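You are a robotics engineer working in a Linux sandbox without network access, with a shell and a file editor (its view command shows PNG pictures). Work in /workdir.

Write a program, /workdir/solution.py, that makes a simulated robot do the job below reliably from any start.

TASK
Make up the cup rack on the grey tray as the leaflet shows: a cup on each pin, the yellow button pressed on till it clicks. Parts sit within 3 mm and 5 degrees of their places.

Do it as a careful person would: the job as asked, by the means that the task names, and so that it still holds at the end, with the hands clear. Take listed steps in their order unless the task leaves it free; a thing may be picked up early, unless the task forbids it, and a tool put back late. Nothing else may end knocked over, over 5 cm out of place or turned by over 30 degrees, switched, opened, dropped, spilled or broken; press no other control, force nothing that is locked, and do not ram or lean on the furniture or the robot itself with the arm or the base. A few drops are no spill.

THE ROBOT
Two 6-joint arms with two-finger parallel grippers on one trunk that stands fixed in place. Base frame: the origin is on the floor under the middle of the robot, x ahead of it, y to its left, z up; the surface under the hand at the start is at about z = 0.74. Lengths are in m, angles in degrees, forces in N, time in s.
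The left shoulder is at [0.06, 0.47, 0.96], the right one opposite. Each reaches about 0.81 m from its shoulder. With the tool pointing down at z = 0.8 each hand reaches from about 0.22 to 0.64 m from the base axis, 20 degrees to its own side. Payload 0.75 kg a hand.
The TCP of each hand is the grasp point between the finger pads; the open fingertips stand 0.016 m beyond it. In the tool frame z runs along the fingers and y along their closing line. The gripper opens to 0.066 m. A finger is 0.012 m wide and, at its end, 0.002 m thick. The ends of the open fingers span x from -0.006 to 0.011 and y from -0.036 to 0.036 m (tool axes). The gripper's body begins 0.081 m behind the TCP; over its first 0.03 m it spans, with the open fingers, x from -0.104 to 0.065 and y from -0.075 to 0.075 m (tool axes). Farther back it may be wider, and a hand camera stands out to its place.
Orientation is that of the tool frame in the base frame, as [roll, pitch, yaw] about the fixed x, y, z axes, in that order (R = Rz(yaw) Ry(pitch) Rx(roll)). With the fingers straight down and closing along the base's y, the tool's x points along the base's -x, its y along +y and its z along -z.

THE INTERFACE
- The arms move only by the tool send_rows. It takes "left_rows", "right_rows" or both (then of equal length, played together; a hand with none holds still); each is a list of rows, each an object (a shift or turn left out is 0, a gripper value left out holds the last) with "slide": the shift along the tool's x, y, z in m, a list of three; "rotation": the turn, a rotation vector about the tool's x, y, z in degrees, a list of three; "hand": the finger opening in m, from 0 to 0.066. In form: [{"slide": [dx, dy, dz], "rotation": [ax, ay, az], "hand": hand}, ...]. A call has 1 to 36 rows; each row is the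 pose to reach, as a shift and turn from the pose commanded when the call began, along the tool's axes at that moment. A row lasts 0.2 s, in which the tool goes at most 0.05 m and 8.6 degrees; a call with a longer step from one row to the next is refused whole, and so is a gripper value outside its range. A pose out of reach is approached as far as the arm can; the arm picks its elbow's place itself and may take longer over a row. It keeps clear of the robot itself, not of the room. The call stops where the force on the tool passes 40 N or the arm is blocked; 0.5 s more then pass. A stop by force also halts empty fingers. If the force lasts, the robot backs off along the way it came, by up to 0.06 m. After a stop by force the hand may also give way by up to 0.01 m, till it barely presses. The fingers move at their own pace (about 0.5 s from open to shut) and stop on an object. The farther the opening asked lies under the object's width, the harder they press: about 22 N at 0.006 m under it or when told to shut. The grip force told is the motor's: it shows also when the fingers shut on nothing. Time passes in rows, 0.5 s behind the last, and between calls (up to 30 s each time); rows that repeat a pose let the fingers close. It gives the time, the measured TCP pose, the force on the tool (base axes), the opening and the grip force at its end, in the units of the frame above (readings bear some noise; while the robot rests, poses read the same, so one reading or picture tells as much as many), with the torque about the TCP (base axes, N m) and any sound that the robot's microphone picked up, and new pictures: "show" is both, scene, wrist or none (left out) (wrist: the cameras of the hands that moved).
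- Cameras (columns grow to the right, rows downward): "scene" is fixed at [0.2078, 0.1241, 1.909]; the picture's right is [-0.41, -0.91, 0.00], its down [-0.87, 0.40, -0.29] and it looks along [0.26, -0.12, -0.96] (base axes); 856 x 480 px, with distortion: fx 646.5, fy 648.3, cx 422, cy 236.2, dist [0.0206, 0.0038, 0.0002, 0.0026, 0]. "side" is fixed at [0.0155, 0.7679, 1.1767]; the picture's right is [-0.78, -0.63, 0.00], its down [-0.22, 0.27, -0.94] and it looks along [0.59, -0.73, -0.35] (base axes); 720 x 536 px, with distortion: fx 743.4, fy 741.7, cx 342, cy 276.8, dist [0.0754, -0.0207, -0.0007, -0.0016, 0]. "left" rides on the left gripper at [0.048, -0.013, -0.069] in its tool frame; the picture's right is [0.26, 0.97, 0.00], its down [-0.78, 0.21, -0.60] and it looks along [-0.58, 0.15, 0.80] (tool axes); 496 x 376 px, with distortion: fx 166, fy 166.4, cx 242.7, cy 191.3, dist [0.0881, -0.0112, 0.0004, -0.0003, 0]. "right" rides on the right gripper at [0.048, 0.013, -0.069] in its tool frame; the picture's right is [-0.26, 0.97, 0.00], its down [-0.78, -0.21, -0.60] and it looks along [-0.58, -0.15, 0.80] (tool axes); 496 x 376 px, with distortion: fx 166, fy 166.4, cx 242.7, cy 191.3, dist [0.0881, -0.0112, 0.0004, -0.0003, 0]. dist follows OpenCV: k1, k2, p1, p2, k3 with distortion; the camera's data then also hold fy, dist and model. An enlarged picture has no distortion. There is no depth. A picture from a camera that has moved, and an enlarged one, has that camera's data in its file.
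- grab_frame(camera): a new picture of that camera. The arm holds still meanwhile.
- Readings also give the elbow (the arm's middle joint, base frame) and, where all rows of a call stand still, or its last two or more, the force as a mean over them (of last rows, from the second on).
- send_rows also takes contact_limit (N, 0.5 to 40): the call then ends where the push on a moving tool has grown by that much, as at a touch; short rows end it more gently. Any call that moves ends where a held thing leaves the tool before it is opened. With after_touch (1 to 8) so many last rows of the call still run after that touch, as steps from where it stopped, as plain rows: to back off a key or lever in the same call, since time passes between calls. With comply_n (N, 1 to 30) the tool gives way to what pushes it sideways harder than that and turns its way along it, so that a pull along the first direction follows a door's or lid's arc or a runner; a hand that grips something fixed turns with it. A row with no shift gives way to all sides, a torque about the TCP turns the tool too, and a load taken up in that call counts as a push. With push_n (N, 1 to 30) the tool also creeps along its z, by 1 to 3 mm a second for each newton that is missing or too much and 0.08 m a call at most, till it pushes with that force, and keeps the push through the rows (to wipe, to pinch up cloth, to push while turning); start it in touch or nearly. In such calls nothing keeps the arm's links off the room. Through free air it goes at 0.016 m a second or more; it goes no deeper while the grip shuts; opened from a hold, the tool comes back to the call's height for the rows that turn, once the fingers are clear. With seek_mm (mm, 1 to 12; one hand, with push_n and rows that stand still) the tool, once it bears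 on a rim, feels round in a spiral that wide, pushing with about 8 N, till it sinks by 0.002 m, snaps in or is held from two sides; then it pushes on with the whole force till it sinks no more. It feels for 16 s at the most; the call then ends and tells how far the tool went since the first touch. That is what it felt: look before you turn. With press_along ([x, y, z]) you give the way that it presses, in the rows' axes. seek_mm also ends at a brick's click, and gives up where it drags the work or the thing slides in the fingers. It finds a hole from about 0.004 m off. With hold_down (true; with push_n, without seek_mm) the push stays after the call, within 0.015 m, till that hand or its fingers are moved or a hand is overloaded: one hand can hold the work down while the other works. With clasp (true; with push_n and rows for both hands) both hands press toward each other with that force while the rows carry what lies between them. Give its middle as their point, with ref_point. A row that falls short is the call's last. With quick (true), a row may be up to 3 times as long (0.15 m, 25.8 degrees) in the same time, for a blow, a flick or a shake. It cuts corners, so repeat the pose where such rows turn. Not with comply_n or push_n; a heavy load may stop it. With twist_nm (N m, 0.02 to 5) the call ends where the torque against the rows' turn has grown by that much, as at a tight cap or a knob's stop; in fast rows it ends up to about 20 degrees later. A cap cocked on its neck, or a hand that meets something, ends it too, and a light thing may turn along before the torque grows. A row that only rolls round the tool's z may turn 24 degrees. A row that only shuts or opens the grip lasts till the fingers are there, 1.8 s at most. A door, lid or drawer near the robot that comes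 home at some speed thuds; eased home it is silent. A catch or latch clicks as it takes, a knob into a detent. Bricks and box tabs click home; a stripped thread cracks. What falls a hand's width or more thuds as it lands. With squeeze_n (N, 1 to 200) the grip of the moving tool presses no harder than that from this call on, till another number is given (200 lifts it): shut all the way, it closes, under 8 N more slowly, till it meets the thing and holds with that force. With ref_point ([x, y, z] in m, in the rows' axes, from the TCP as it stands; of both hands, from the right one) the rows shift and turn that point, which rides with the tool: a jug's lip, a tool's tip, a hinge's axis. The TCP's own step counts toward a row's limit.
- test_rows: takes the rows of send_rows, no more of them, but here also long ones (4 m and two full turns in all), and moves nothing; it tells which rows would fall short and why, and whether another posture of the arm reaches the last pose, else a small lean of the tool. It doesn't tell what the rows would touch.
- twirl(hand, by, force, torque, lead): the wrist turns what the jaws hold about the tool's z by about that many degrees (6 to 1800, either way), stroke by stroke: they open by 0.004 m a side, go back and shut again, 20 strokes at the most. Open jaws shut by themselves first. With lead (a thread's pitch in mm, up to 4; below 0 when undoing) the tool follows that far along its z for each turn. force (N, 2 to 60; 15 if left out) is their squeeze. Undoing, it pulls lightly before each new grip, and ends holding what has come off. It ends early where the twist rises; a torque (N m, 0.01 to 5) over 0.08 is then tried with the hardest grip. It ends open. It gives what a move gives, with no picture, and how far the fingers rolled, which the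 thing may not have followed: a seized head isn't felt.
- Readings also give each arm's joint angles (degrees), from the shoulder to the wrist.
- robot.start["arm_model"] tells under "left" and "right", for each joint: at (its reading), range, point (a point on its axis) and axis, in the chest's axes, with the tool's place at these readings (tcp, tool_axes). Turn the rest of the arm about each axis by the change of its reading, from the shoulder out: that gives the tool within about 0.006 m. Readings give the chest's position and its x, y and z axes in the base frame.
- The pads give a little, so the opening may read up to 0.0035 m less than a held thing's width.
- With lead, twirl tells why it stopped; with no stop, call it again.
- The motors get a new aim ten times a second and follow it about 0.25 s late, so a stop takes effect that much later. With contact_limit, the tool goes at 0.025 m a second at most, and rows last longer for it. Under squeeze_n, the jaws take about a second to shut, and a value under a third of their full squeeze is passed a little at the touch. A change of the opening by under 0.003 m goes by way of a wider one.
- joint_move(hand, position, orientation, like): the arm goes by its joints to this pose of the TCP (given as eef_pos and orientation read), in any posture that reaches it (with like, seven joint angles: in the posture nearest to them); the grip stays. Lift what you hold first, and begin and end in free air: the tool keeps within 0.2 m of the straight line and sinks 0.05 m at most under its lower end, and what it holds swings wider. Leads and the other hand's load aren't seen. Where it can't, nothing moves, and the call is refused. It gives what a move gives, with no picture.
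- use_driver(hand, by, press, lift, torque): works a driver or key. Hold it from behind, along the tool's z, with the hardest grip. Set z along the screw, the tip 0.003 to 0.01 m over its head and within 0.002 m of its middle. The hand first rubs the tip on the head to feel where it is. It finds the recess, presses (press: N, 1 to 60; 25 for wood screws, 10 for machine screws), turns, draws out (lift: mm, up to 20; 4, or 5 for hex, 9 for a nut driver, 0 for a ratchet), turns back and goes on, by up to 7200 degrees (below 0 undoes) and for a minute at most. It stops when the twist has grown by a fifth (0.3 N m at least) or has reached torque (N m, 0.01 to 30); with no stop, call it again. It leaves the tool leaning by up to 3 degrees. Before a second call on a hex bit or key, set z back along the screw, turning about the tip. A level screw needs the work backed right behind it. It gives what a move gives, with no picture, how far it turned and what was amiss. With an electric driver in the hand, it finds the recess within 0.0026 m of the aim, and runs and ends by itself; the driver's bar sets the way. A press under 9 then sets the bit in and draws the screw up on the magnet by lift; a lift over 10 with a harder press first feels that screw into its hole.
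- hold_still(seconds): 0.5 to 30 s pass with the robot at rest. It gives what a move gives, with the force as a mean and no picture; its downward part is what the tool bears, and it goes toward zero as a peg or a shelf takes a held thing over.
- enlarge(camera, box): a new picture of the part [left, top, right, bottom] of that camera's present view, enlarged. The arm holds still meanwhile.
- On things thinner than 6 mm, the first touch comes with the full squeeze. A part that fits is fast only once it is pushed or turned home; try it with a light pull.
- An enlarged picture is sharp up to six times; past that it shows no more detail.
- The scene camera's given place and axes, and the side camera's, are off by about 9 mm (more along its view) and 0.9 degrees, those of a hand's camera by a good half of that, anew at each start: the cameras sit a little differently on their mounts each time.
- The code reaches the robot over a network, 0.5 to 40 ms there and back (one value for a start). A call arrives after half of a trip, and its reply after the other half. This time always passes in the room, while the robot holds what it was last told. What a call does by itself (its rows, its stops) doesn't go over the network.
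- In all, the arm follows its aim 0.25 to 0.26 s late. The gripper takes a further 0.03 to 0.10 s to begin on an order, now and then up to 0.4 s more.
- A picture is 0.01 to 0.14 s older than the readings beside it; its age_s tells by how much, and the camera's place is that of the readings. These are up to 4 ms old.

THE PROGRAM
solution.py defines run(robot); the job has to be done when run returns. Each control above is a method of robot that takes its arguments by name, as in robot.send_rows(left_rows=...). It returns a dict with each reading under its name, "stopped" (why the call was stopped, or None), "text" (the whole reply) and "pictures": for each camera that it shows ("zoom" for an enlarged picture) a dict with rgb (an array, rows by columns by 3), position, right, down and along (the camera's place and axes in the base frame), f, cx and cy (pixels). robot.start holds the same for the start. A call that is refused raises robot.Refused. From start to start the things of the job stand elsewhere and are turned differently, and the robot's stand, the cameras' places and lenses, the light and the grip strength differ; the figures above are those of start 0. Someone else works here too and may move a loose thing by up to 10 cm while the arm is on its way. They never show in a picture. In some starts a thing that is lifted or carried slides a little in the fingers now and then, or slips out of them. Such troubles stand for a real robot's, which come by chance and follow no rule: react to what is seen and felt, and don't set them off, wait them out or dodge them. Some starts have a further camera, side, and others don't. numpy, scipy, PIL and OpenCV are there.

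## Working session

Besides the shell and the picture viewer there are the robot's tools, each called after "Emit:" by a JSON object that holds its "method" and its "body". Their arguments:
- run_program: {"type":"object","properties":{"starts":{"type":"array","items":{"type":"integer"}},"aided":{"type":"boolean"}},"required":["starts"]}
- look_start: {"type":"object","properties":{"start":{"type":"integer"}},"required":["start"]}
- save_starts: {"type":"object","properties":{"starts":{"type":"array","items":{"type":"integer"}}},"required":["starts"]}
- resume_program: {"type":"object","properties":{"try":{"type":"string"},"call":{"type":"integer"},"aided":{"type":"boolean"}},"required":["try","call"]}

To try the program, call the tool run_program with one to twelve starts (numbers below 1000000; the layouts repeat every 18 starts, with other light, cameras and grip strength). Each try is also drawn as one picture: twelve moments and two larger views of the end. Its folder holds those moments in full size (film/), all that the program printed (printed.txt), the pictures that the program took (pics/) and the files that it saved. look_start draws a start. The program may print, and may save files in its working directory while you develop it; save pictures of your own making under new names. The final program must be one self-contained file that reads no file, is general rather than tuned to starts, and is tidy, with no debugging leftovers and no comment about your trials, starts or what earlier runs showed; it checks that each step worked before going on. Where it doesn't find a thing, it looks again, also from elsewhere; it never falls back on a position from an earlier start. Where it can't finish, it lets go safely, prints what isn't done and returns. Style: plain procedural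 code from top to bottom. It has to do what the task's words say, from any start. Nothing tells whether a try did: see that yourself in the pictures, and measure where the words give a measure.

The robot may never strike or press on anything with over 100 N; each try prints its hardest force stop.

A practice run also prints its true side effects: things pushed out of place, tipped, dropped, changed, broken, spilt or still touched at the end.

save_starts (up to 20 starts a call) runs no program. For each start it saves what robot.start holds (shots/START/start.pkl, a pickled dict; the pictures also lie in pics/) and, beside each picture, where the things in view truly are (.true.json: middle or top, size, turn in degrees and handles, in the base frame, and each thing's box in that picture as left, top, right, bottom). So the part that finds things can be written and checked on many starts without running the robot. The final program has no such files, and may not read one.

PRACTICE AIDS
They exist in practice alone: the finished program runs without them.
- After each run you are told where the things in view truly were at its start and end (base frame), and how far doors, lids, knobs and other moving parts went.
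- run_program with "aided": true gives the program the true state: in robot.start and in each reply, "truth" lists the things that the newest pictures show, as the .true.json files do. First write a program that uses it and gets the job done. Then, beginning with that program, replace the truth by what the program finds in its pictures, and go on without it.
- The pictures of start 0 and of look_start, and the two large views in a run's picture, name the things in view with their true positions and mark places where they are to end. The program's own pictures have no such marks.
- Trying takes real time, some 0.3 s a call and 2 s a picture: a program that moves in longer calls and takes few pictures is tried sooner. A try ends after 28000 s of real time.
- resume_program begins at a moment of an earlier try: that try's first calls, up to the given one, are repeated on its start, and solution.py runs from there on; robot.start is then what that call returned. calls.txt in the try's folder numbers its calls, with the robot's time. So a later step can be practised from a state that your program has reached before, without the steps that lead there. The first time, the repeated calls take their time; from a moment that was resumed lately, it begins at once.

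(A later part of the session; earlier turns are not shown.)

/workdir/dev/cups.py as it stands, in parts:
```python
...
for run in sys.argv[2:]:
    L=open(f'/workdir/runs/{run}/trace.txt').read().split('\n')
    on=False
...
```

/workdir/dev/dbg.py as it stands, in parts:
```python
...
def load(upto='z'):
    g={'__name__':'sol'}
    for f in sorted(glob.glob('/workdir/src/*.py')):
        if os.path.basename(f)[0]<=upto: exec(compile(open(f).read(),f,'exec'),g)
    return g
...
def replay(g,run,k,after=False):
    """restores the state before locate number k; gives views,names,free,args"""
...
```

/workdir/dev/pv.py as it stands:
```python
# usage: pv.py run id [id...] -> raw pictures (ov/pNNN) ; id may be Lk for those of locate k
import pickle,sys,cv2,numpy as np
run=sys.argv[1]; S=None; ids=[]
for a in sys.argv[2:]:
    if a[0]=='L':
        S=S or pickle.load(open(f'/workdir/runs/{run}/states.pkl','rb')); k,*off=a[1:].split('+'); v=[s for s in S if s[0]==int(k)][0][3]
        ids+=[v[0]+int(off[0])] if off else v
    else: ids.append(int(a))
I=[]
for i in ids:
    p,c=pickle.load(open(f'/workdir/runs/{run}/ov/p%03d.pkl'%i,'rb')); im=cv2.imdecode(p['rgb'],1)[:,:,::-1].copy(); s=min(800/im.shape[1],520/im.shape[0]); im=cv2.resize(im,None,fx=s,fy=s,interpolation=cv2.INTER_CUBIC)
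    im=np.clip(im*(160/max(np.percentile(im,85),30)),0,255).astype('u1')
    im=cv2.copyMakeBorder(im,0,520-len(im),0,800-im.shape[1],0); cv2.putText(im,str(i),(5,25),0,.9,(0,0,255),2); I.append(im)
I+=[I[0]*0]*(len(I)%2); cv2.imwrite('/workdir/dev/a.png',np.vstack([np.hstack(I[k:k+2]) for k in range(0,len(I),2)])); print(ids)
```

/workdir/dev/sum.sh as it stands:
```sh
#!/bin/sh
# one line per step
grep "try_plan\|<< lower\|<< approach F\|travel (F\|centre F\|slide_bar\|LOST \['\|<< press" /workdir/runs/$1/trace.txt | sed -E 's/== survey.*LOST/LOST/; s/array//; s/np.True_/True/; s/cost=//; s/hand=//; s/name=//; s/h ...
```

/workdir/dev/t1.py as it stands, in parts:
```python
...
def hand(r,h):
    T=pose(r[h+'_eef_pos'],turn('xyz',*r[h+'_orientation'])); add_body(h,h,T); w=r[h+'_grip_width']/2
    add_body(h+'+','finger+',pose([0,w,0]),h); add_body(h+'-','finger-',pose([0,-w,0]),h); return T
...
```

```bash
cd /workdir && grep -n "c27[5-9] \|c28[0-9] \|c29[0-2] " runs/026_start36/trace.txt | sed -E 's/ +/ /g' | cut -c1-200; echo; grep -n "c16[0-9] \|c17[0-9] \|c18[0-3] " runs/026_start35/trace.txt | sed -E 's/ +/ /g' | cut -c1-200; ls runs/026_start36/pics | head -3; cat runs/026_start36/printed.txt | head
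```

```text
475:[84 c275 552s] send_rows l {'n': 2} t420 [483.4 2.3 877.6] F [10.1, -11.1, -0.7] w15.2 33.0 
476:[84 c276 555s] send_rows l {'n': 10} t422 [482.1 4.3 902. ] F [1.8, -2.1, -8.4] w15.2 32.6 
477:[84 c276 555s] err [-3.1 3.2 -7.4] dq [ 1.1 7.1 -1.6 -2.5 6.4 -1.5] q [-47. 45. 54. -1. 59. -2.] way [ 1 -1 -1 -1 1 -1]
478:[84 c276 555s] << pick True
479:[85 c277 556s] locate pin 5 0.73 step [ 3.6 -3.9 1.6 -2.4 -3. 0.1] sd [0.5 0.4 0.3 0.2 0.4 1.5] pin 5:164/0.7
480:[85 c278 560s] send_rows l {'n': 18} t427 [491.9 139.2 934.6] F [4.8, -3.5, 12.7] w14.1 33.1 
481:[85 c278 560s] err [ 9.7 -8.5 18.3] dq [ 2.2 -15.8 -3.6 -7.7 -11.9 8.6] q [-37. 24. 83. -3. 49. 1.] way [ 1 1 1 -1 -1 1]
482:[85 c278 560s] << travel (True, 'left')
483:[86 c280 563s] locate pin 5 0.33 step [ 1.2 -0. -5.2 0.4 -1.3 0.3] sd [0.2 0.3 0.4 0.2 0.3 1.5] pin 5:274/0.3
484:[87 c280 563s] locate pin 5 0.36 step [-29.1 21.1 -12.9 13.6 18. -0.2] sd [0.2 0.3 0.3 0.3 0.2 3.9] pin 5:347/0.4
485:[88 c280 563s] locate left 0.75 step [ 0.5 -1.2 0.5 -0.1 -0.2 0.1] sd [0.8 0.9 0.3 0.1 0.1 0.2] tray:466/0.8 bar:477/0.8 block:70/0.8 button:97/0.8 pin 1:62/0.6 pin 2:39/0.7 pin 3:129/0.6 cup 3:45
486:[88 c281 566s] send_rows l {'n': 5} t429 [492.5 139.2 933.8] F [-5.5, 3.4, 21.4] w14.1 32.7 
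487:[88 c281 566s] err [10.6 -8.4 28.4] dq [ -0.1 -26.2 -6. -0. -4.2 -3.3] q [-37. 25. 83. -2. 49. -0.] way [ 1 1 1 1 1 -1]
488:[88 c282 568s] send_rows l {'n': 5} t430 [492.5 140.1 929.8] F [-8.3, 6.1, 27.0] w14.8 33.2 
489:[88 c282 568s] err [10.3 -6.5 24.5] dq [ 0. -22.6 -5.1 2.4 -4.5 -0.2] q [-37. 25. 83. -2. 49. -0.] way [1 1 1 1 1 1]
490:[88 c283 571s] send_rows l {'n': 4} t432 [489.7 140.7 908.1] F [6.7, -5.7, -5.7] w15.2 33.4 stopped in row 4 (left hand): the force on the tool passed its limit at 40 
491:[88 c283 571s] err [ 3.9 -2.9 3.2] dq [-1.3 -1.4 -2.3 2.6 -5.4 0.1] q [-37. 27. 84. -2. 49. -0.] way [0 1 0 0 0 0]
492:[88 c284 572s] send_rows l {'n': 3} t433 [490.5 143.5 922.2] F [6.8, -4.5, -5.9] w15.2 32.6 
493:[88 c284 572s] err [ 5.7 -1.5 14. ] dq [ 2.4 -14.6 -0.5 0.2 -2. -0.5] q [-37. 25. 83. -2. 50. -0.] way [ 1 -1 0 -1 1 0]
494:[88 c285 573s] send_rows l {'n': 4} t435 [487.8 144.5 907.3] F [-7.3, 5.3, -1.5] w15.2 32.9 
495:[88 c285 573s] err [-0.1 1. 2.6] dq [ 2.8 -3.2 0.2 -4.1 3. 1.4] q [-37. 27. 84. -3. 50. -0.] way [-1 1 1 -1 -1 0]
496:[89 c287 575s] locate pin 5 0.45 step [ 0.4 -2.2 -5. -0.9 -0.6 0.2] sd [0.1 0.1 0.4 0.2 0.2 1.5] pin 5:289/0.5
497:[90 c287 575s] locate pin 5 0.63 step [ 1.7 -2.9 -11.3 -1.1 -0.8 2.2] sd [0.2 0.2 0.4 0.2 0.3 2.9] pin 5:293/0.6
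498:[91 c287 576s] locate left 0.74 step [-0.1 -0.5 0.3 -0.1 0. -0. ] sd [0.7 0.8 0.2 0.1 0.1 0.1] tray:504/0.9 bar:422/0.8 block:59/0.5 button:247/0.8 pin 1:28/0.3 cup 1:9/0.7 pin 2:26/0.5 pin 3:99/0
499:[91 c288 577s] send_rows l {'n': 4} t436 [487.7 144.2 910.7] F [-9.6, 6.4, -2.2] w15.2 33.1 
500:[91 c288 577s] err [1.1 0.1 3.5] dq [ 0. -3.4 -1. 1.7 1.7 -1.2] q [-37. 27. 82. -3. 52. 2.] way [-1 1 -1 -1 1 1]
501:[91 c289 578s] send_rows l {'n': 2} t437 [487.6 144.1 910.7] F [-4.3, 3.7, -1.3] w15.2 33.3 
502:[91 c289 578s] err [0.9 0.2 2.6] dq [ 0. -2.2 -1.3 1.6 1.9 -1.2] q [-37. 27. 82. -3. 52. 2.] way [-1 1 -1 -1 1 1]
503:[91 c290 579s] send_rows l {'n': 3} t439 [488.4 142.7 909.5] F [-0.1, -0.2, 0.8] w15.2 33.4 
504:[91 c290 579s] err [ 2. -1.4 1.3] dq [-0.6 0.3 -2.6 1.3 -1.3 -0.6] q [-37. 27. 82. -3. 52. 3.] way [-1 1 1 -1 -1 1]
505:[91 c291 580s] send_rows l {'n': 3} t440 [486.4 145.1 908.7] F [1.5, -2.7, -6.2] w15.2 33.2 
506:[91 c291 580s] err [-1.8 1.5 -0.6] dq [ 1.9 0.6 -0.5 -4.2 4.7 7.9] q [-36. 27. 82. -3. 52. 3.] way [ 1 -1 1 -1 1 1]
507:[91 c292 581s] send_rows l {'n': 2} t441 [489.3 144.2 909.7] F [6.5, -4.3, -3.4] w15.2 33.1 
508:[91 c292 581s] err [2.9 0.1 0.8] dq [ 1.5 0.3 -1.6 0.8 -2.2 0.7] q [-36. 27. 82. -3. 52. 3.] way [-1 -1 1 1 -1 -1]
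509:[91 c292 581s] << centre True

280:[47 c160 366s] send_rows l {'n': 10} t279 [440.4 -54.8 929.9] F [-9.8, 11.2, -1.6] w35.8 0.0 
281:[47 c160 366s] err [-2.6 -5.2 4.1] dq [ -7.5 2.8 -11.5 12.8 4.8 -6.5] q [-55. 43. 54. 3. 52. -2.] way [ 1 1 -1 -1 -1 1]
282:[47 c160 366s] << travel (True, 'left')
283:[48 c162 369s] locate left 0.71 step [-1. -1.1 -0.3 -0.1 0.5 -0.2] sd [0.7 0.7 0.5 0.1 0.1 0.2] tray:191/0.9 bar:98/0.9 block:397/0.8 pin 1:225/0.7 pin 2:282/0.5 pin 3:441/0.7 pin 4:192/0.6 pin 5:
284:[48 c163 370s] send_rows l {'n': 4} t281 [447.8 -58.6 912.6] F [-9.3, 12.4, -0.9] w35.8 0.1 
285:[48 c163 370s] err [-0.3 -1.5 1.3] dq [-1.9 1.6 -4.9 4.3 2.3 -1.1] q [-54. 46. 53. 2. 51. -2.] way [ 1 1 -1 -1 -1 1]
286:[48 c164 372s] send_rows l {'n': 6} t283 [465.5 -80.6 866. ] F [-11.7, 15.3, -0.1] w35.8 0.1 
287:[48 c164 372s] err [-0.2 -0.3 -0.2] dq [-0.8 2. -4.1 2. 3.6 -1.7] q [-54. 57. 40. 2. 53. -2.] way [ 1 1 -1 -1 1 1]
288:[49 c166 374s] locate left 0.72 step [ 0.5 -0.3 -0.5 -0.1 0.2 -0.1] sd [0.6 0.7 0.4 0.1 0.1 0.2] tray:143/0.8 bar:54/0.8 block:405/0.8 pin 1:168/0.8 pin 2:220/0.6 pin 3:485/0.7 pin 4:161/0.6 pin 5
289:[49 c167 376s] send_rows l {'n': 3} t284 [470.3 -86.2 856.5] F [-12.9, 16.6, -0.3] w35.8 0.0 
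290:[49 c167 376s] err [ 0.3 -0.3 -0.7] dq [ -0.3 5.7 -10.8 1.4 7.7 -2.2] q [-54. 61. 34. 2. 55. -2.] way [ 1 1 -1 -1 1 1]
291:[49 c167 376s] << approach True
292:[49 c168 377s] send_rows l {'n': 2} t286 [470.5 -86.3 856.5] F [-6.5, 7.4, 1.7] w15.4 20.5 
293:[49 c169 379s] send_rows l {'n': 7} t287 [469.8 -85.7 878.3] F [1.2, -3.1, -8.2] w15.4 20.8 
294:[49 c169 379s] err [ -1.7 1.8 -10.4] dq [-0.1 10.9 -5. -0.5 3.1 0.8] q [-54. 61. 29. 2. 60. -1.] way [ 1 -1 -1 -1 1 1]
295:[49 c169 379s] << pick True
296:[50 c170 381s] locate pin 3 0.69 step [ 0.4 -0. 0. 0.2 -0.1 -0. ] sd [0.5 0.5 0.2 0.4 0.5 1.5] pin 3:169/0.7
297:[50 c171 383s] send_rows l {'n': 36} t290 [ 445.9 -54.7 1028. ] F [0.7, -1.6, 3.2] w0.0 16.4 stopped in row 9 (left hand): the held thing left the tool; the commanded p 
298:[50 c171 383s] err [ -91.4 -364. 122.7] dq [-346.9 278.5 -709.5 18.2 419.2 -26.6] q [-54. 45. 33. 2. 71. -1.] way [0 1 0 0 0 0]
299:[50 c171 383s] << travel (False, 'left')
300:[50 c172 385s] send_rows l {'n': 2} t291 [ 445.3 -55.4 1023.9] F [-10.2, 13.7, -4.0] w33.0 0.0 
301:[50 c173 387s] send_rows l {'n': 11} t294 [ 420. -19.1 1086.6] F [10.9, -14.6, 5.6] w33.0 0.1 
302:[50 c173 387s] err [ 1.7 0.1 -4.7] dq [ 1.8 8.5 -8.6 -1.3 8. 0.8] q [-54. 34. 40. 1. 76. -1.] way [ 0 -1 1 0 1 0]
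303:[50 c173 387s] << try_plan (False, 'pin 3')
304:[50 c174 392s] send_rows l {'n': 36} t301 [ 136.8 763.2 1077.2] F [2.5, 7.4, 3.4] w33.0 0.0 
305:[50 c175 394s] send_rows l {'n': 6} t303 [ 129.1 761.2 1075.9] F [2.2, 7.6, 3.7] w33.0 0.2 
306:[50 c175 394s] err [ 0.8 -9.6 4.6] dq [ -6.1 -28.8 20. 1.1 -9.5 -4.3] q [ 77. -18. 106. 0. 82. 4.] way [ 1 -1 1 -1 1 1]
307:[50 c175 394s] << travel (True, 'left')
308:[51 c178 400s] == survey tray:219/0.80 leaflet:152/0.84 block:92/0.90 cup 1:29/0.93 cup 2:37/0.84 cup 3:32/0.97 cup 4:37/0.90 cup 5:36/0.87 pin 1:164/0.69 pin 2:172/0.66 pin 4:172/0.79 pin 5:172/0
000_left.json
000_left.png
000_right.json
Not done: 3 x pin not in place.
Not done: 4 x cup not in place.
```

```bash
cd /workdir && grep -rhoi "stopped in row[^'\"]*" --include=*.txt --include=*.log . | sed -E 's/[0-9.]+/N/g' | sort | uniq -c | sort -rn | cut -c1-330 | head; grep -rl "joint_move" dev runs/*/solution.py | head; python3 dev/pv.py 026_start35 L50 L51 L51+1 L51+2
```

```text
     18 stopped in row N (left hand): the force on the tool passed its limit at N   
      6 stopped in row N (right hand): the force on the tool passed its limit at N  
      3 stopped in row N (right hand): the force on the tool passed its limit at N N (the readings are from after the stop); the commanded pose is now the measured one  
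      3 stopped in row N (left hand): the force on the tool passed its limit at N N (the readings are from after the stop); the commanded pose is now the measured one  
      2 stopped in row N (left hand): the force on the tool passed its limit at N N (the readings are from after the stop); the commanded pose is now the measured one {
      2 stopped in row N (left hand): the force on the tool passed its limit at N  
      2 stopped in row N (left hand)
      1 stopped in row N (right hand): the force on the tool passed its limit at N N (the readings are from after the stop); the commanded pose is now the measured one {
      1 stopped in row N (left hand): the held thing left the tool; the commanded p  
dev/x1.py
runs/009_start4/solution.py
[67, 68, 69, 70]
```

View /workdir/dev/a.png

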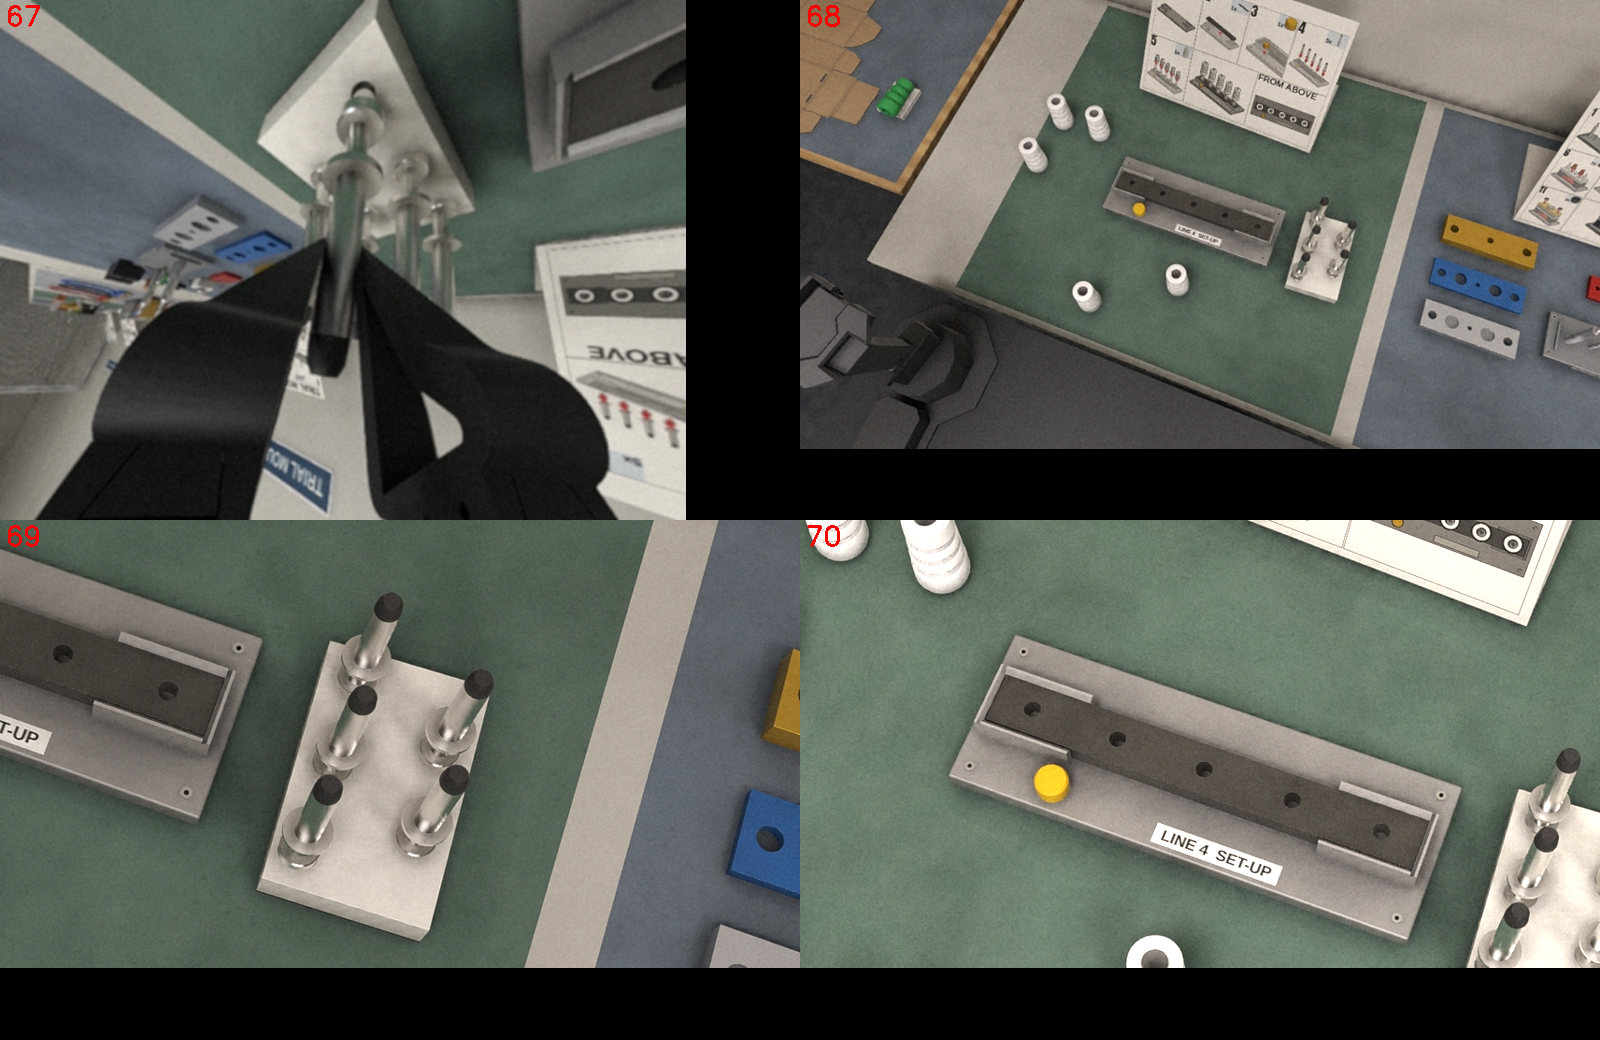

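```bash
cd /workdir && cat dev/dbg.py && cat > dev/t22.py <<'E'
from dbg import *
import copy
g=load('z')
for run in sys.argv[1:]:
    L=open(f'/workdir/runs/{run}/trace.txt').read().split('\n')
    import re
    for i,l in enumerate(L):
        if '<< pick True' in l and 'locate pin' in L[i+1]:
            k=int(L[i+1][1:].split()[0])
            V,names,free,a,kw=replay(g,run,k,True)
            name=names[0]; hand=g['BODIES'][name]['parent']
            z0=g['where'](name)[2,3]
            m=g['sight'](hand,V)
            f=g['where'](name); 
            root=min(('block','bar'),key=lambda n:np.linalg.norm(g['where'](n)[:2,3]-f[:2,3])+0.05*(n=='block')*0)
            loc=g['inverse'](g['where'](root))@f
            print(run[-2:],k,name,hand[0],'before %.1f after %.1f'%((z0-.74)*1e3,(f[2,3]-.74)*1e3),root,(loc[:3,3]*1e3).round(1),'tilt %.1f'%g['tilt'](f),'%.2f'%g['overall'](m) if m else None,re.sub(' +',' ',L[i-1].split('dq')[0].split('err')[1]))
E
cd dev && python3 t22.py 026_start35 026_start36 026_start44 026_start41 026_start50
```

```text
import numpy as np, cv2, glob, pickle, sys, os
np.set_printoptions(precision=2,suppress=True,linewidth=200)
def load(upto='z'):
    g={'__name__':'sol'}
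    for f in sorted(glob.glob('/workdir/src/*.py')):
        if os.path.basename(f)[0]<=upto: exec(compile(open(f).read(),f,'exec'),g)
    return g
def overlay(g,view,names,s=2,reach=1.5,gain=1.5):
    im=np.clip(view['image'][:,:,::-1]*gain,0,255).astype('u1'); im=cv2.resize(im,None,fx=s,fy=s,interpolation=cv2.INTER_CUBIC)
    for n in names:
        rows=g['samples'](view,n)
        if not len(rows): continue
        _,px,nr,sg=g['in_image'](view,g['inverse'](g['where'](view['camera']))@g['where'](n),rows)
        off,cl=g['find_edges'](view,px,nr,sg,reach)
        for p,o,c in zip(px,off,cl):
            col=(0,255,0) if c>.2 and abs(o)<1 else (0,200,255) if c>.2 else (0,0,255)
            x,y=np.round((p+.5)*s-.5).astype(int); im[max(y,0):y+(2 if s>1 else 1),max(x,0):x+(2 if s>1 else 1)]=col
    return im
def replay(g,run,k,after=False):
    """restores the state before locate number k; gives views,names,free,args"""
    S=pickle.load(open(f'/workdir/runs/{run}/states.pkl','rb')); _,B,A,ids,names,free,a,kw,*post=[s for s in S if s[0]==k][0]
    if after:
        for n,p in post[0].items(): B[n]['pose']=p
    g['BODIES'].clear(); g['BODIES'].update(B); g['ARMS'].clear(); g['ARMS'].update(A); V=[]
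    for i in ids:
        p,c=pickle.load(open(f'/workdir/runs/{run}/ov/p%03d.pkl'%i,'rb')); p['rgb']=cv2.imdecode(p['rgb'],1); V.append(g['make_view'](p,c))
    return V,names,free,a,kw
def six(g,T): s=g['untwist'](T); return np.r_[s[:3]*1e3,np.degrees(s[3:])]
35 50 pin 3 l before 34.6 after 34.6 block [31.4 60.3 34.6] tilt 1.2 0.73  [ -1.7 1.8 -10.4] 
35 60 pin 2 l before 33.1 after 33.0 block [31.5  0.3 33. ] tilt 0.9 0.62  [ -2.3 2.3 -11.9] 
35 85 pin 4 r before 39.7 after 40.1 block [-32.9 -29.5  40.1] tilt 1.0 0.71  [-1.5 -3.5 -5. ] 
35 103 pin 4 l before 43.1 after 42.6 bar [  -0.6 -139.2   22.6] tilt 0.6 0.67  [-1.9 2.6 -9.5] 
35 125 pin 1 r before 37.7 after 37.0 block [ 28.5 -58.4  37. ] tilt 0.4 0.96  [-2.5 -1.7 -7.2] 
35 143 pin 1 l before 45.0 after 44.2 block [136.7 -14.5  44.2] tilt 1.4 0.69  [-1.8 1.2 -7.6] 
36 63 pin 3 r before 42.4 after 42.2 block [29.3 58.3 42.2] tilt 1.2 0.73  [-1.1 -1.4 -3.3] 
36 74 pin 5 r before 45.0 after 44.5 block [-30.   29.5  44.5] tilt 0.9 0.76  [-1.8 -0.4 -0.8] 
36 85 pin 5 l before 46.9 after 46.0 bar [ 1.1 -1.2 26. ] tilt 2.8 0.77  [-3.1 3.2 -7.4] 
36 102 pin 2 r before 43.1 after 43.2 block [28.7 -0.3 43.2] tilt 1.1 0.75  [-1.5 -1.8 -2.1] 
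36 117 pin 4 r before 42.6 after 43.0 block [-32.4 -27.3  43. ] tilt 0.8 0.85  [-2.9 -3.1 -2. ] 
36 132 pin 1 r before 41.0 after 41.0 block [ 28.9 -61.2  41. ] tilt 0.4 0.86  [-0.6 -1.7 -4. ] 
36 231 pin 1 r before 50.0 after 49.7 bar [ 0.5 -0.9 29.7] tilt 0.3 0.69  [-0.5 -1.6 -3.6] 
44 46 pin 5 r before 41.3 after 41.1 block [-31.1  32.2  41.1] tilt 0.6 0.74  [-3.8 -1.7 -3.1] 
44 61 pin 5 l before 45.7 after 44.7 bar [-0.3  1.1 24.7] tilt 1.0 0.75  [-1.2 2.8 -6.9] 
44 72 pin 3 r before 45.8 after 45.6 block [30.3 60.3 45.6] tilt 0.3 0.77  [-1.1 -1.1 0.9] 
44 83 pin 2 r before 43.1 after 43.1 block [28.9  0.4 43.1] tilt 1.3 0.77  [-1.5 -2.4 -1.5] 
44 106 pin 4 r before 43.4 after 42.4 block [-29.9 -29.   42.4] tilt 0.5 0.74  [-3.1 -0.3 -1.2] 
44 117 pin 1 r before 42.6 after 41.6 block [ 28.8 -59.4  41.6] tilt 0.5 0.83  [-2.1 -1.2 -2.4] 
41 35 pin 5 r before 43.8 after 43.5 block [-30.3  30.9  43.5] tilt 0.3 0.77  [-3.8 0.1 -1.4] 
41 46 pin 5 l before 46.7 after 46.4 bar [-0.5  1.3 26.4] tilt 0.6 0.80  [-2.9 4.6 -6.7] 
41 57 pin 4 r before 41.4 after 41.1 block [-32.1 -29.8  41.1] tilt 1.0 0.78  [-2.5 -1.5 -3.6] 
41 80 pin 3 r before 44.6 after 44.4 block [30.1 60.9 44.4] tilt 0.8 0.78  [-1.4 0.3 -0.6] 
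41 111 pin 2 r before 42.7 after 42.4 block [32.2  0.6 42.4] tilt 0.7 0.86  [-1.2 1.2 -2. ] 
41 122 pin 1 r before 37.6 after 37.0 block [ 29.6 -59.   37. ] tilt 0.6 0.98  [-4.4 -3.2 -6.4] 
50 46 pin 3 r before 38.6 after 38.6 block [30.1 69.1 38.6] tilt 3.1 0.79  [-1.4 1. -0.7] 
50 58 pin 3 l before 45.1 after 45.1 bar [   0.6 -139.9   25.1] tilt 0.2 0.73  [-1.7 1.7 -7.7] 
50 69 pin 5 r before 44.3 after 43.7 block [-31.   30.2  43.7] tilt 0.7 0.80  [-2. -1.8 -1.4] 
50 80 pin 5 l before 44.6 after 44.8 bar [   0.3 -138.5   24.8] tilt 0.3 0.75  [-1.6 3.3 -7.9] 
50 91 pin 4 r before 42.0 after 42.2 block [-27.8 -27.6  42.2] tilt 1.1 0.79  [-4.4 0.2 -3.1] 
50 102 pin 2 r before 40.7 after 40.6 block [31.4  1.3 40.6] tilt 0.8 0.84  [-3.2 -0.9 -3.6] 
50 121 pin 1 r before 39.1 after 38.6 block [ 28.9 -59.2  38.6] tilt 0.5 0.86  [-2.4 -1.9 -6.6] 
```

```bash
cd /workdir && grep "== survey" runs/026_start35/trace.txt | sed -n 4,7p | cut -c1-420; python3 - <<'E'
import json,glob
for f in glob.glob('/workdir/shots/17/pics/*scene.true.json'):
    d=json.load(open(f)); d=d if isinstance(d,list) else d.get('things',d)
    for t in d: print(t if not isinstance(t,dict) else {k:v for k,v in t.items() if k!='box'})
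E
sh dev/sum.sh 026_start35 | cut -c1-170; python3 dev/pv.py 026_start36 L85 L86 L89
```

```text
[14 c52 133s] == survey tray:224/0.81 leaflet:152/0.86 bar:162/0.87 block:91/0.92 button:35/0.85 cup 1:29/0.94 cup 2:37/0.86 cup 3:31/0.96 cup 4:38/0.89 cup 5:37/0.85 pin 1:164/0.70 pin 2:165/0.68 pin 3:169/0.76 pin 4:172/0.79 pin 5:173/0.75 LOST []
[25 c85 222s] == survey tray:224/0.80 leaflet:152/0.85 block:91/0.92 button:35/0.85 cup 1:29/0.95 cup 2:37/0.89 cup 3:31/0.96 cup 4:37/0.90 cup 5:37/0.88 pin 1:163/0.72 pin 2:165/0.69 pin 3:169/0.74 pin 4:172/0.79 pin 5:172/0.74 bar:463/0.78 LOST []
[36 c119 291s] == survey tray:224/0.80 leaflet:152/0.85 block:91/0.91 button:35/0.81 cup 1:29/0.94 cup 2:37/0.90 cup 3:31/0.94 cup 4:37/0.90 cup 5:37/0.89 pin 1:164/0.74 pin 2:166/0.68 pin 3:169/0.76 pin 4:172/0.78 pin 5:173/0.74 bar:463/0.80 LOST []
[47 c158 359s] == survey tray:219/0.80 leaflet:152/0.84 block:91/0.91 cup 1:29/0.93 cup 2:37/0.85 cup 3:32/0.97 cup 4:37/0.88 cup 5:36/0.86 pin 1:164/0.75 pin 2:165/0.69 pin 3:169/0.75 pin 4:171/0.75 pin 5:172/0.74 bar:466/0.78 button:88/0.68 LOST []
{'name': 'rack bar', 'centre': [0.695, 0.19, 0.749], 'size': [0.34, 0.04, 0.018], 'yaw': -85.0, 'tilt': 0, 'foot_top_z': [0.74, 0.758]}
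{'name': 'mandrel pin', 'centre': [0.469, -0.093, 0.824], 'size': [0.03, 0.03, 0.143], 'yaw': -87.0, 'tilt': 0, 'foot_top_z': [0.753, 0.896]}
{'name': 'trimmed cup', 'centre': [0.639, 0.517, 0.784], 'size': [0.046, 0.046, 0.088], 'yaw': 20.0, 'tilt': 0, 'foot_top_z': [0.74, 0.828]}
{'name': 'mandrel pin', 'centre': [0.529, -0.09, 0.824], 'size': [0.03, 0.03, 0.143], 'yaw': -87.0, 'tilt': 0, 'foot_top_z': [0.753, 0.896]}
{'name': 'trimmed cup', 'centre': [0.521, 0.525, 0.784], 'size': [0.046, 0.046, 0.088], 'yaw': 48.0, 'tilt': 0, 'foot_top_z': [0.74, 0.828]}
{'name': 'mandrel pin', 'centre': [0.589, -0.088, 0.824], 'size': [0.03, 0.03, 0.143], 'yaw': -87.0, 'tilt': 0, 'foot_top_z': [0.753, 0.896]}
{'name': 'trimmed cup', 'centre': [0.373, 0.131, 0.784], 'size': [0.046, 0.046, 0.088], 'yaw': 52.0, 'tilt': 0, 'foot_top_z': [0.74, 0.828]}
{'name': 'mandrel pin', 'centre': [0.502, -0.152, 0.824], 'size': [0.03, 0.03, 0.143], 'yaw': -87.0, 'tilt': 0, 'foot_top_z': [0.753, 0.896]}
{'name': 'trimmed cup', 'centre': [0.278, 0.284, 0.784], 'size': [0.046, 0.046, 0.088], 'yaw': -21.0, 'tilt': 0, 'foot_top_z': [0.74, 0.828]}
{'name': 'mandrel pin', 'centre': [0.562, -0.149, 0.824], 'size': [0.03, 0.03, 0.143], 'yaw': -87.0, 'tilt': 0, 'foot_top_z': [0.753, 0.896]}
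{'name': 'trimmed cup', 'centre': [0.641, 0.427, 0.784], 'size': [0.046, 0.046, 0.088], 'yaw': -13.0, 'tilt': 0, 'foot_top_z': [0.74, 0.828]}
{'name': 'lot button', 'centre': [0.523, -0.278, 0.748], 'size': [0.026, 0.026, 0.016], 'yaw': 7.0, 'tilt': 0, 'foot_top_z': [0.74, 0.756]}
{'name': 'mould base', 'centre': [0.538, -0.68, 0.805], 'size': [0.224, 0.092, 0.13], 'yaw': -90.0, 'tilt': 0, 'foot_top_z': [0.74, 0.87]}
{'name': 'riser block', 'centre': [0.498, -0.855, 0.762], 'size': [0.036, 0.056, 0.044], 'yaw': -90.0, 'tilt': 0, 'foot_top_z': [0.74, 0.784]}
{'name': 'core plate', 'centre': [0.493, -0.43, 0.749], 'size': [0.18, 0.056, 0.018], 'yaw': -90.0, 'tilt': 0, 'foot_top_z': [0.74, 0.758]}
{'name': 'grey set-up tray', 'centre': [0.538, 0.16, 0.761], 'size': [0.37, 0.13, 0.042], 'yaw': -90.0, 'tilt': 0, 'foot_top_z': [0.74, 0.782]}

[6 c14 slide_bar 12.5 left bar h10 | slide_bar (True, ([ 6.9, -6.5, 0. , -0. , 0. , 6.2])) | 
[10 c33 slide_bar 11.4 left bar h10 | slide_bar (True, ([-1.6, -7.8, 0. , -0. , -0. , 6.6])) | 
[14 c52 9.5 left bar h10 l28 seat tray [ 0. 0. 20.] | lower (True, ([ 0.5, -0.4, -0. , -0.1, -0.3])) | (True, 'bar') | 
[25 c85 6.8 right button h10 l20 seat None [350. -40. 740.] | lower (True, ([ 1.6, 1.6, 0.8, -0. , -0.3])) | (True, 'button') | 
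[36 c119 1.5 left button h10 l20 seat tray [-46.2 105. 18. ] | lower (True, ([ 1.9, -0.3, 1. , 0.1, -0. ])) | press (True, ['snap']) | (True, 'button') | 
[47 c158 1.2 left pin 3 h100 l33 seat bar [ 0. 140. 1.] | travel (False, 'left') | (False, 'pin 3') | LOST ['pin 3'] | 
[57 c205 6.3 left pin 2 h100 l47 seat bar [ 0. 140. 1.] | lower (True, ([ 0.2, -0.4, -1. , 0.5, -0.4])) | (True, 'pin 2') | LOST ['pin 3'] | 
[74 c270 6.4 right pin 5 h100 l33 seat bar [ 0. -140. 1.] | approach False | (False, 'pin 5') | LOST ['pin 3'] | 
[82 c304 7.1 right pin 4 h112 l33 seat bar [ 0. -140. 1.] | lower (True, ([ 0.2, -0.1, -1. , -0.2, -0.1])) | (True, 'pin 4') | LOST ['pin 3'] | 
[100 c369 0.6 left pin 4 h100 l27 seat bar [ 0. 70. 1.] | lower (True, ([ 0.6, 0.3, -0.7, -0.4, -0.5])) | (True, 'pin 4') | LOST ['pin 3'] | 
[122 c447 6.5 right pin 1 h100 l33 seat bar [ 0. -140. 1.] | lower (True, ([ 0. , 0. , -0.9, 0. , 0.2])) | (True, 'pin 1') | LOST ['pin 3'] | 
[140 c510 0.6 left pin 1 h100 l27 seat bar [0. 0. 1.] | lower (True, ([ 1.2, 0.3, -0.8, -0.6, -0.7])) | (True, 'pin 1') | LOST ['pin 3'] | 
[157 c575 6.5 right pin 5 h100 l44 seat bar [ 0. -70. 1.] | approach False | (False, 'pin 5') | LOST ['pin 3'] | 
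[165 c610 8.1 right pin 5 h100 l47 seat bar [ 0. -70. 1.] | approach False | (False, 'pin 5') | LOST ['pin 3'] | 
[173 c645 10.4 right pin 5 h100 l51 seat bar [ 0. -70. 1.] | approach False | (False, 'pin 5') | LOST ['pin 3'] | 
[181 c680 11.5 right pin 5 h100 l44 seat bar [ 0. -70. 1.] | approach False | (False, 'pin 5') | LOST ['pin 3'] | 
[189 c715 12.8 right pin 5 h100 l37 seat bar [ 0. -140. 1.] | approach False | (False, 'pin 5') | LOST ['pin 3'] | 
[197 c749 14.1 right pin 5 h100 l47 seat bar [ 0. -70. 1.] | approach False | (False, 'pin 5') | LOST ['pin 3'] | 
[205 c784 15.2 right pin 5 h88 l27 seat bar [ 0. -140. 1.] | approach False | (False, 'pin 5') | LOST ['pin 3'] | 

[107, 108, 109, 110, 111]
```

View /workdir/dev/a.png

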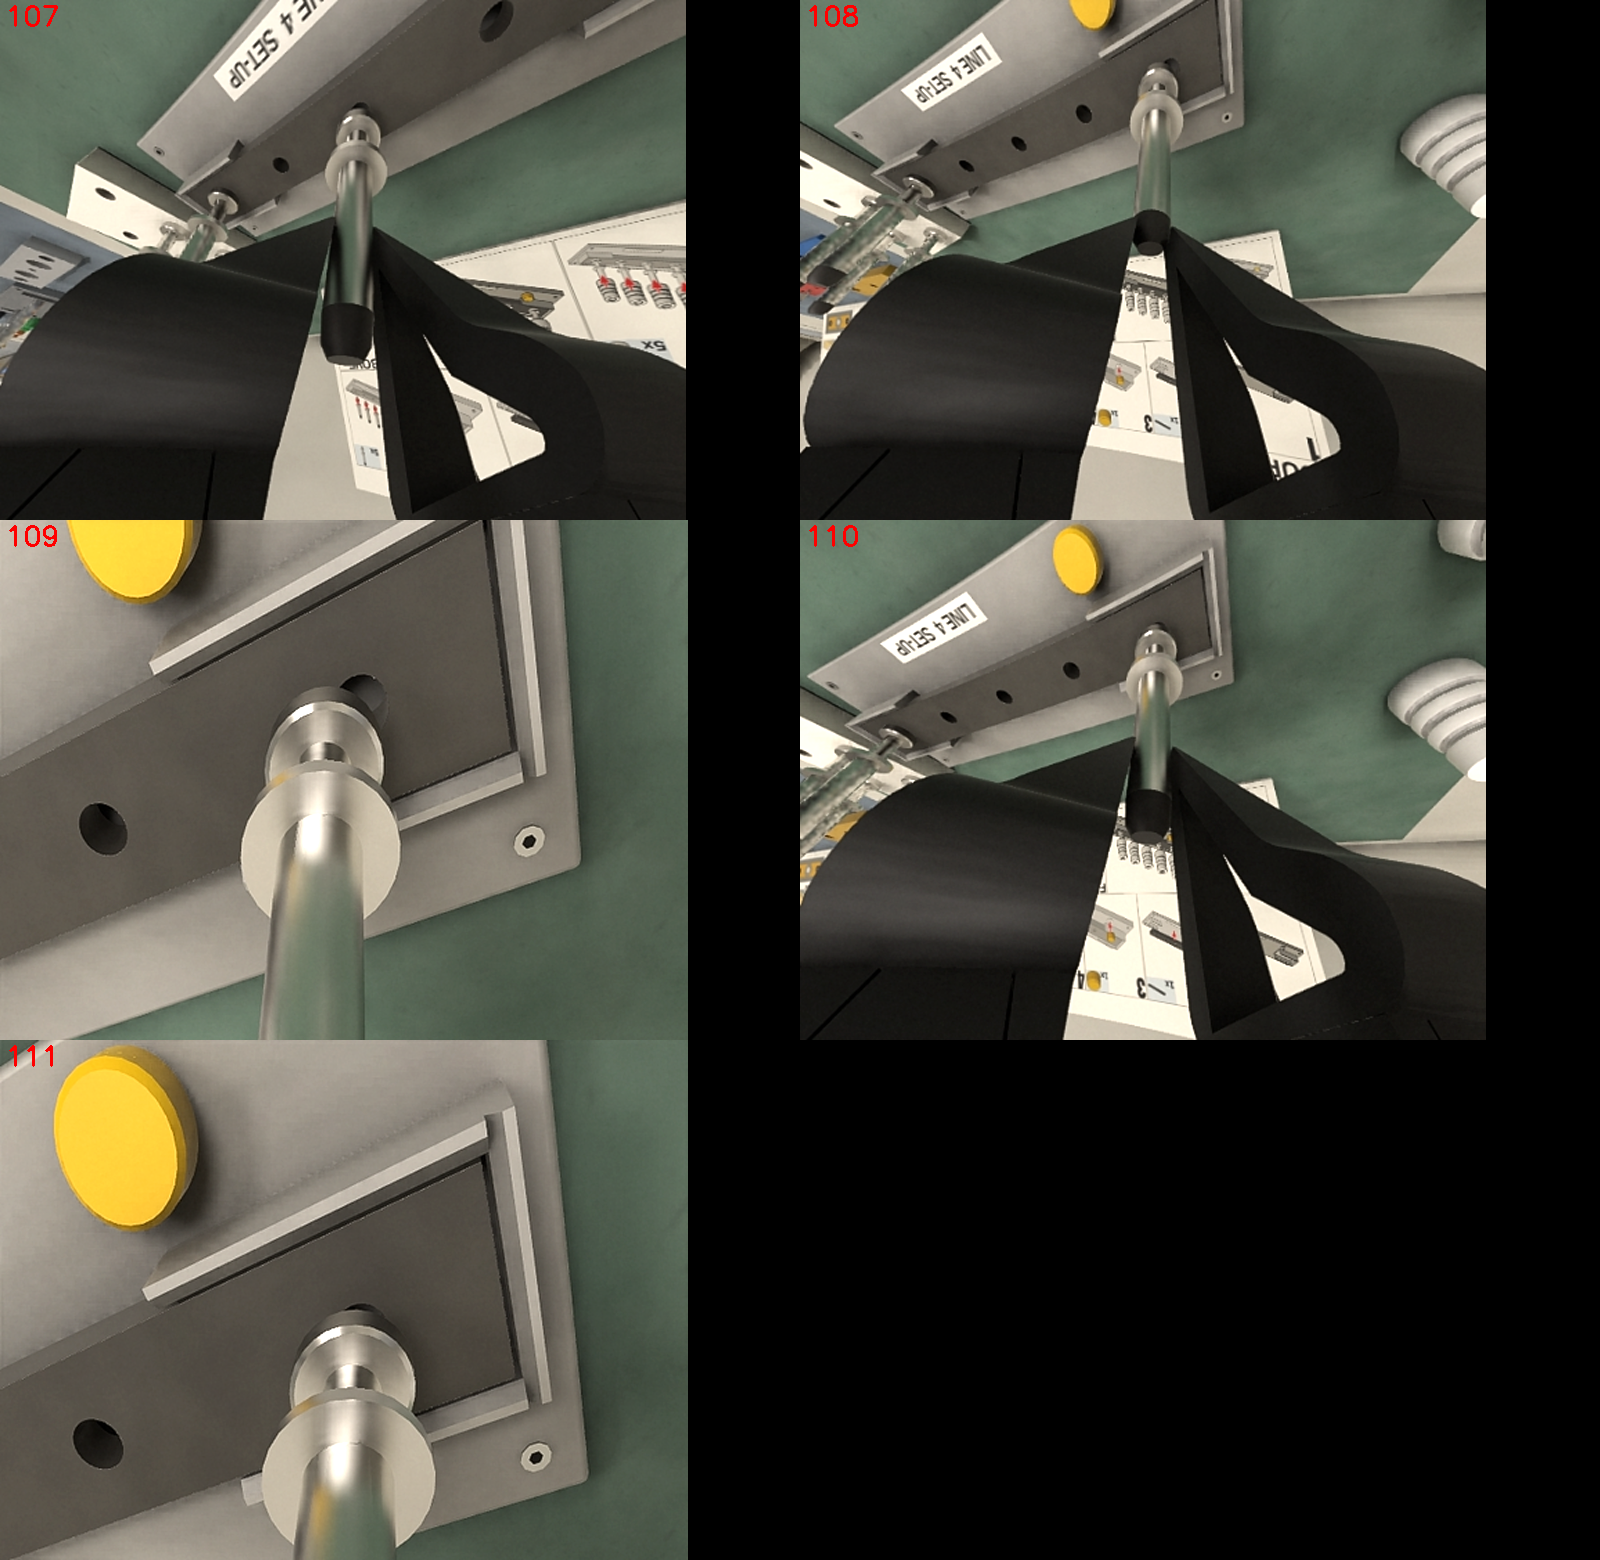

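```bash
cd /workdir && grep "== survey" runs/026_start35/trace.txt | sed -n 8,11p | cut -c150-520; cat dev/sv.py; python3 dev/sv.py 026_start35 51:1 57:1; grep -n "c17[89] \|c18[0-9] " runs/026_start35/trace.txt | cut -c1-150 | head -20
```

```text
/0.69 pin 2:172/0.66 pin 4:172/0.79 pin 5:172/0.74 pin 3:169/0.25!! bar:463/0.81 button:88/0.67 pin 3:147/0.23!! pin 3:146/0.17!! pin 3:145/0.13!! pin 3:145/0.13!! pin 3:146/0.14!! LOST ['pin 3']
/0.74 pin 4:171/0.76 pin 5:174/0.39 pin 3:172/0.11!! pin 3:169/0.20!! pin 2:147/0.80 button:87/0.70 pin 3:145/0.17!! pin 3:145/0.16!! pin 3:145/0.14!! pin 3:146/0.18!! LOST ['pin 3']
/0.74 pin 4:171/0.77 pin 5:176/0.41 pin 3:172/0.10!! pin 3:169/0.18!! pin 2:147/0.80 button:87/0.70 pin 3:145/0.15!! pin 3:145/0.15!! pin 3:145/0.11!! pin 3:146/0.16!! LOST ['pin 3']
/0.73 pin 5:175/0.40 pin 3:173/0.11!! pin 3:170/0.18!! pin 3:169/0.09!! pin 2:147/0.80 pin 4:144/0.71 button:87/0.71 pin 3:145/0.16!! pin 3:145/0.13!! pin 3:143/0.16!! LOST ['pin 3']
# overlay of the survey zooms: sv.py run k:off ...
from dbg import *
import pickle
g=load('z'); I=[]; run=sys.argv[1]
for a in sys.argv[2:]:
    k,off=map(int,a.split(':')); V,names,*_=replay(g,run,k)
    S=pickle.load(open(f'/workdir/runs/{run}/states.pkl','rb')); i=[s for s in S if s[0]==k][0][3][0]+off
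    p,c=pickle.load(open(f'/workdir/runs/{run}/ov/p%03d.pkl'%i,'rb')); p['rgb']=cv2.imdecode(p['rgb'],1); v=g['make_view'](p,c)
    im=overlay(g,v,names,1); cv2.putText(im,a,(5,25),0,.9,(0,0,255),2); I.append(im)
I+=[I[0]*0]*(len(I)%2); cv2.imwrite('/workdir/dev/a.png',np.vstack([np.hstack(I[k:k+2]) for k in range(0,len(I),2)]))
308:[51 c178 400s] == survey tray:219/0.80 leaflet:152/0.84 block:92/0.90 cup 1:29/0.93 cup 2:37/0.84 cup 3:32/0.97 cup 4:37/0.90 cup 5:36/0.87 pin 1:
309:[51 c189 419s]     send_rows l {'n': 27} t310 [305.5 223.4 993.1] F [-1.1, 1.9, 1.6] w66.1 0.1   
310:[51 c189 419s]       err [ 1.3  3.1 -7.3] dq [ 4.5  6.8  5.5  1.  -2.4  0.8] q [-46.  -5. 109.   1.  70.  -1.] way [-1  1  1  1 -1 -1]
311:[51 c189 419s] << travel (True, 'left')Traceback (most recent call last):
  File "/workdir/dev/sv.py", line 10, in <module>
    I+=[I[0]*0]*(len(I)%2); cv2.imwrite('/workdir/dev/a.png',np.vstack([np.hstack(I[k:k+2]) for k in range(0,len(I),2)]))
                                                                        ~~~~~~~~~^^^^^^^^^^
    return _nx.concatenate(arrs, 1, dtype=dtype, casting=casting)
           ~~~~~~~~~~~~~~~^^^^^^^^^^^^^^^^^^^^^^^^^^^^^^^^^^^^^^^
ValueError: all the input array dimensions except for the concatenation axis must match exactly, but along dimension 0, the array at index 0 has size 479 and the array at index 1 has size 376
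```

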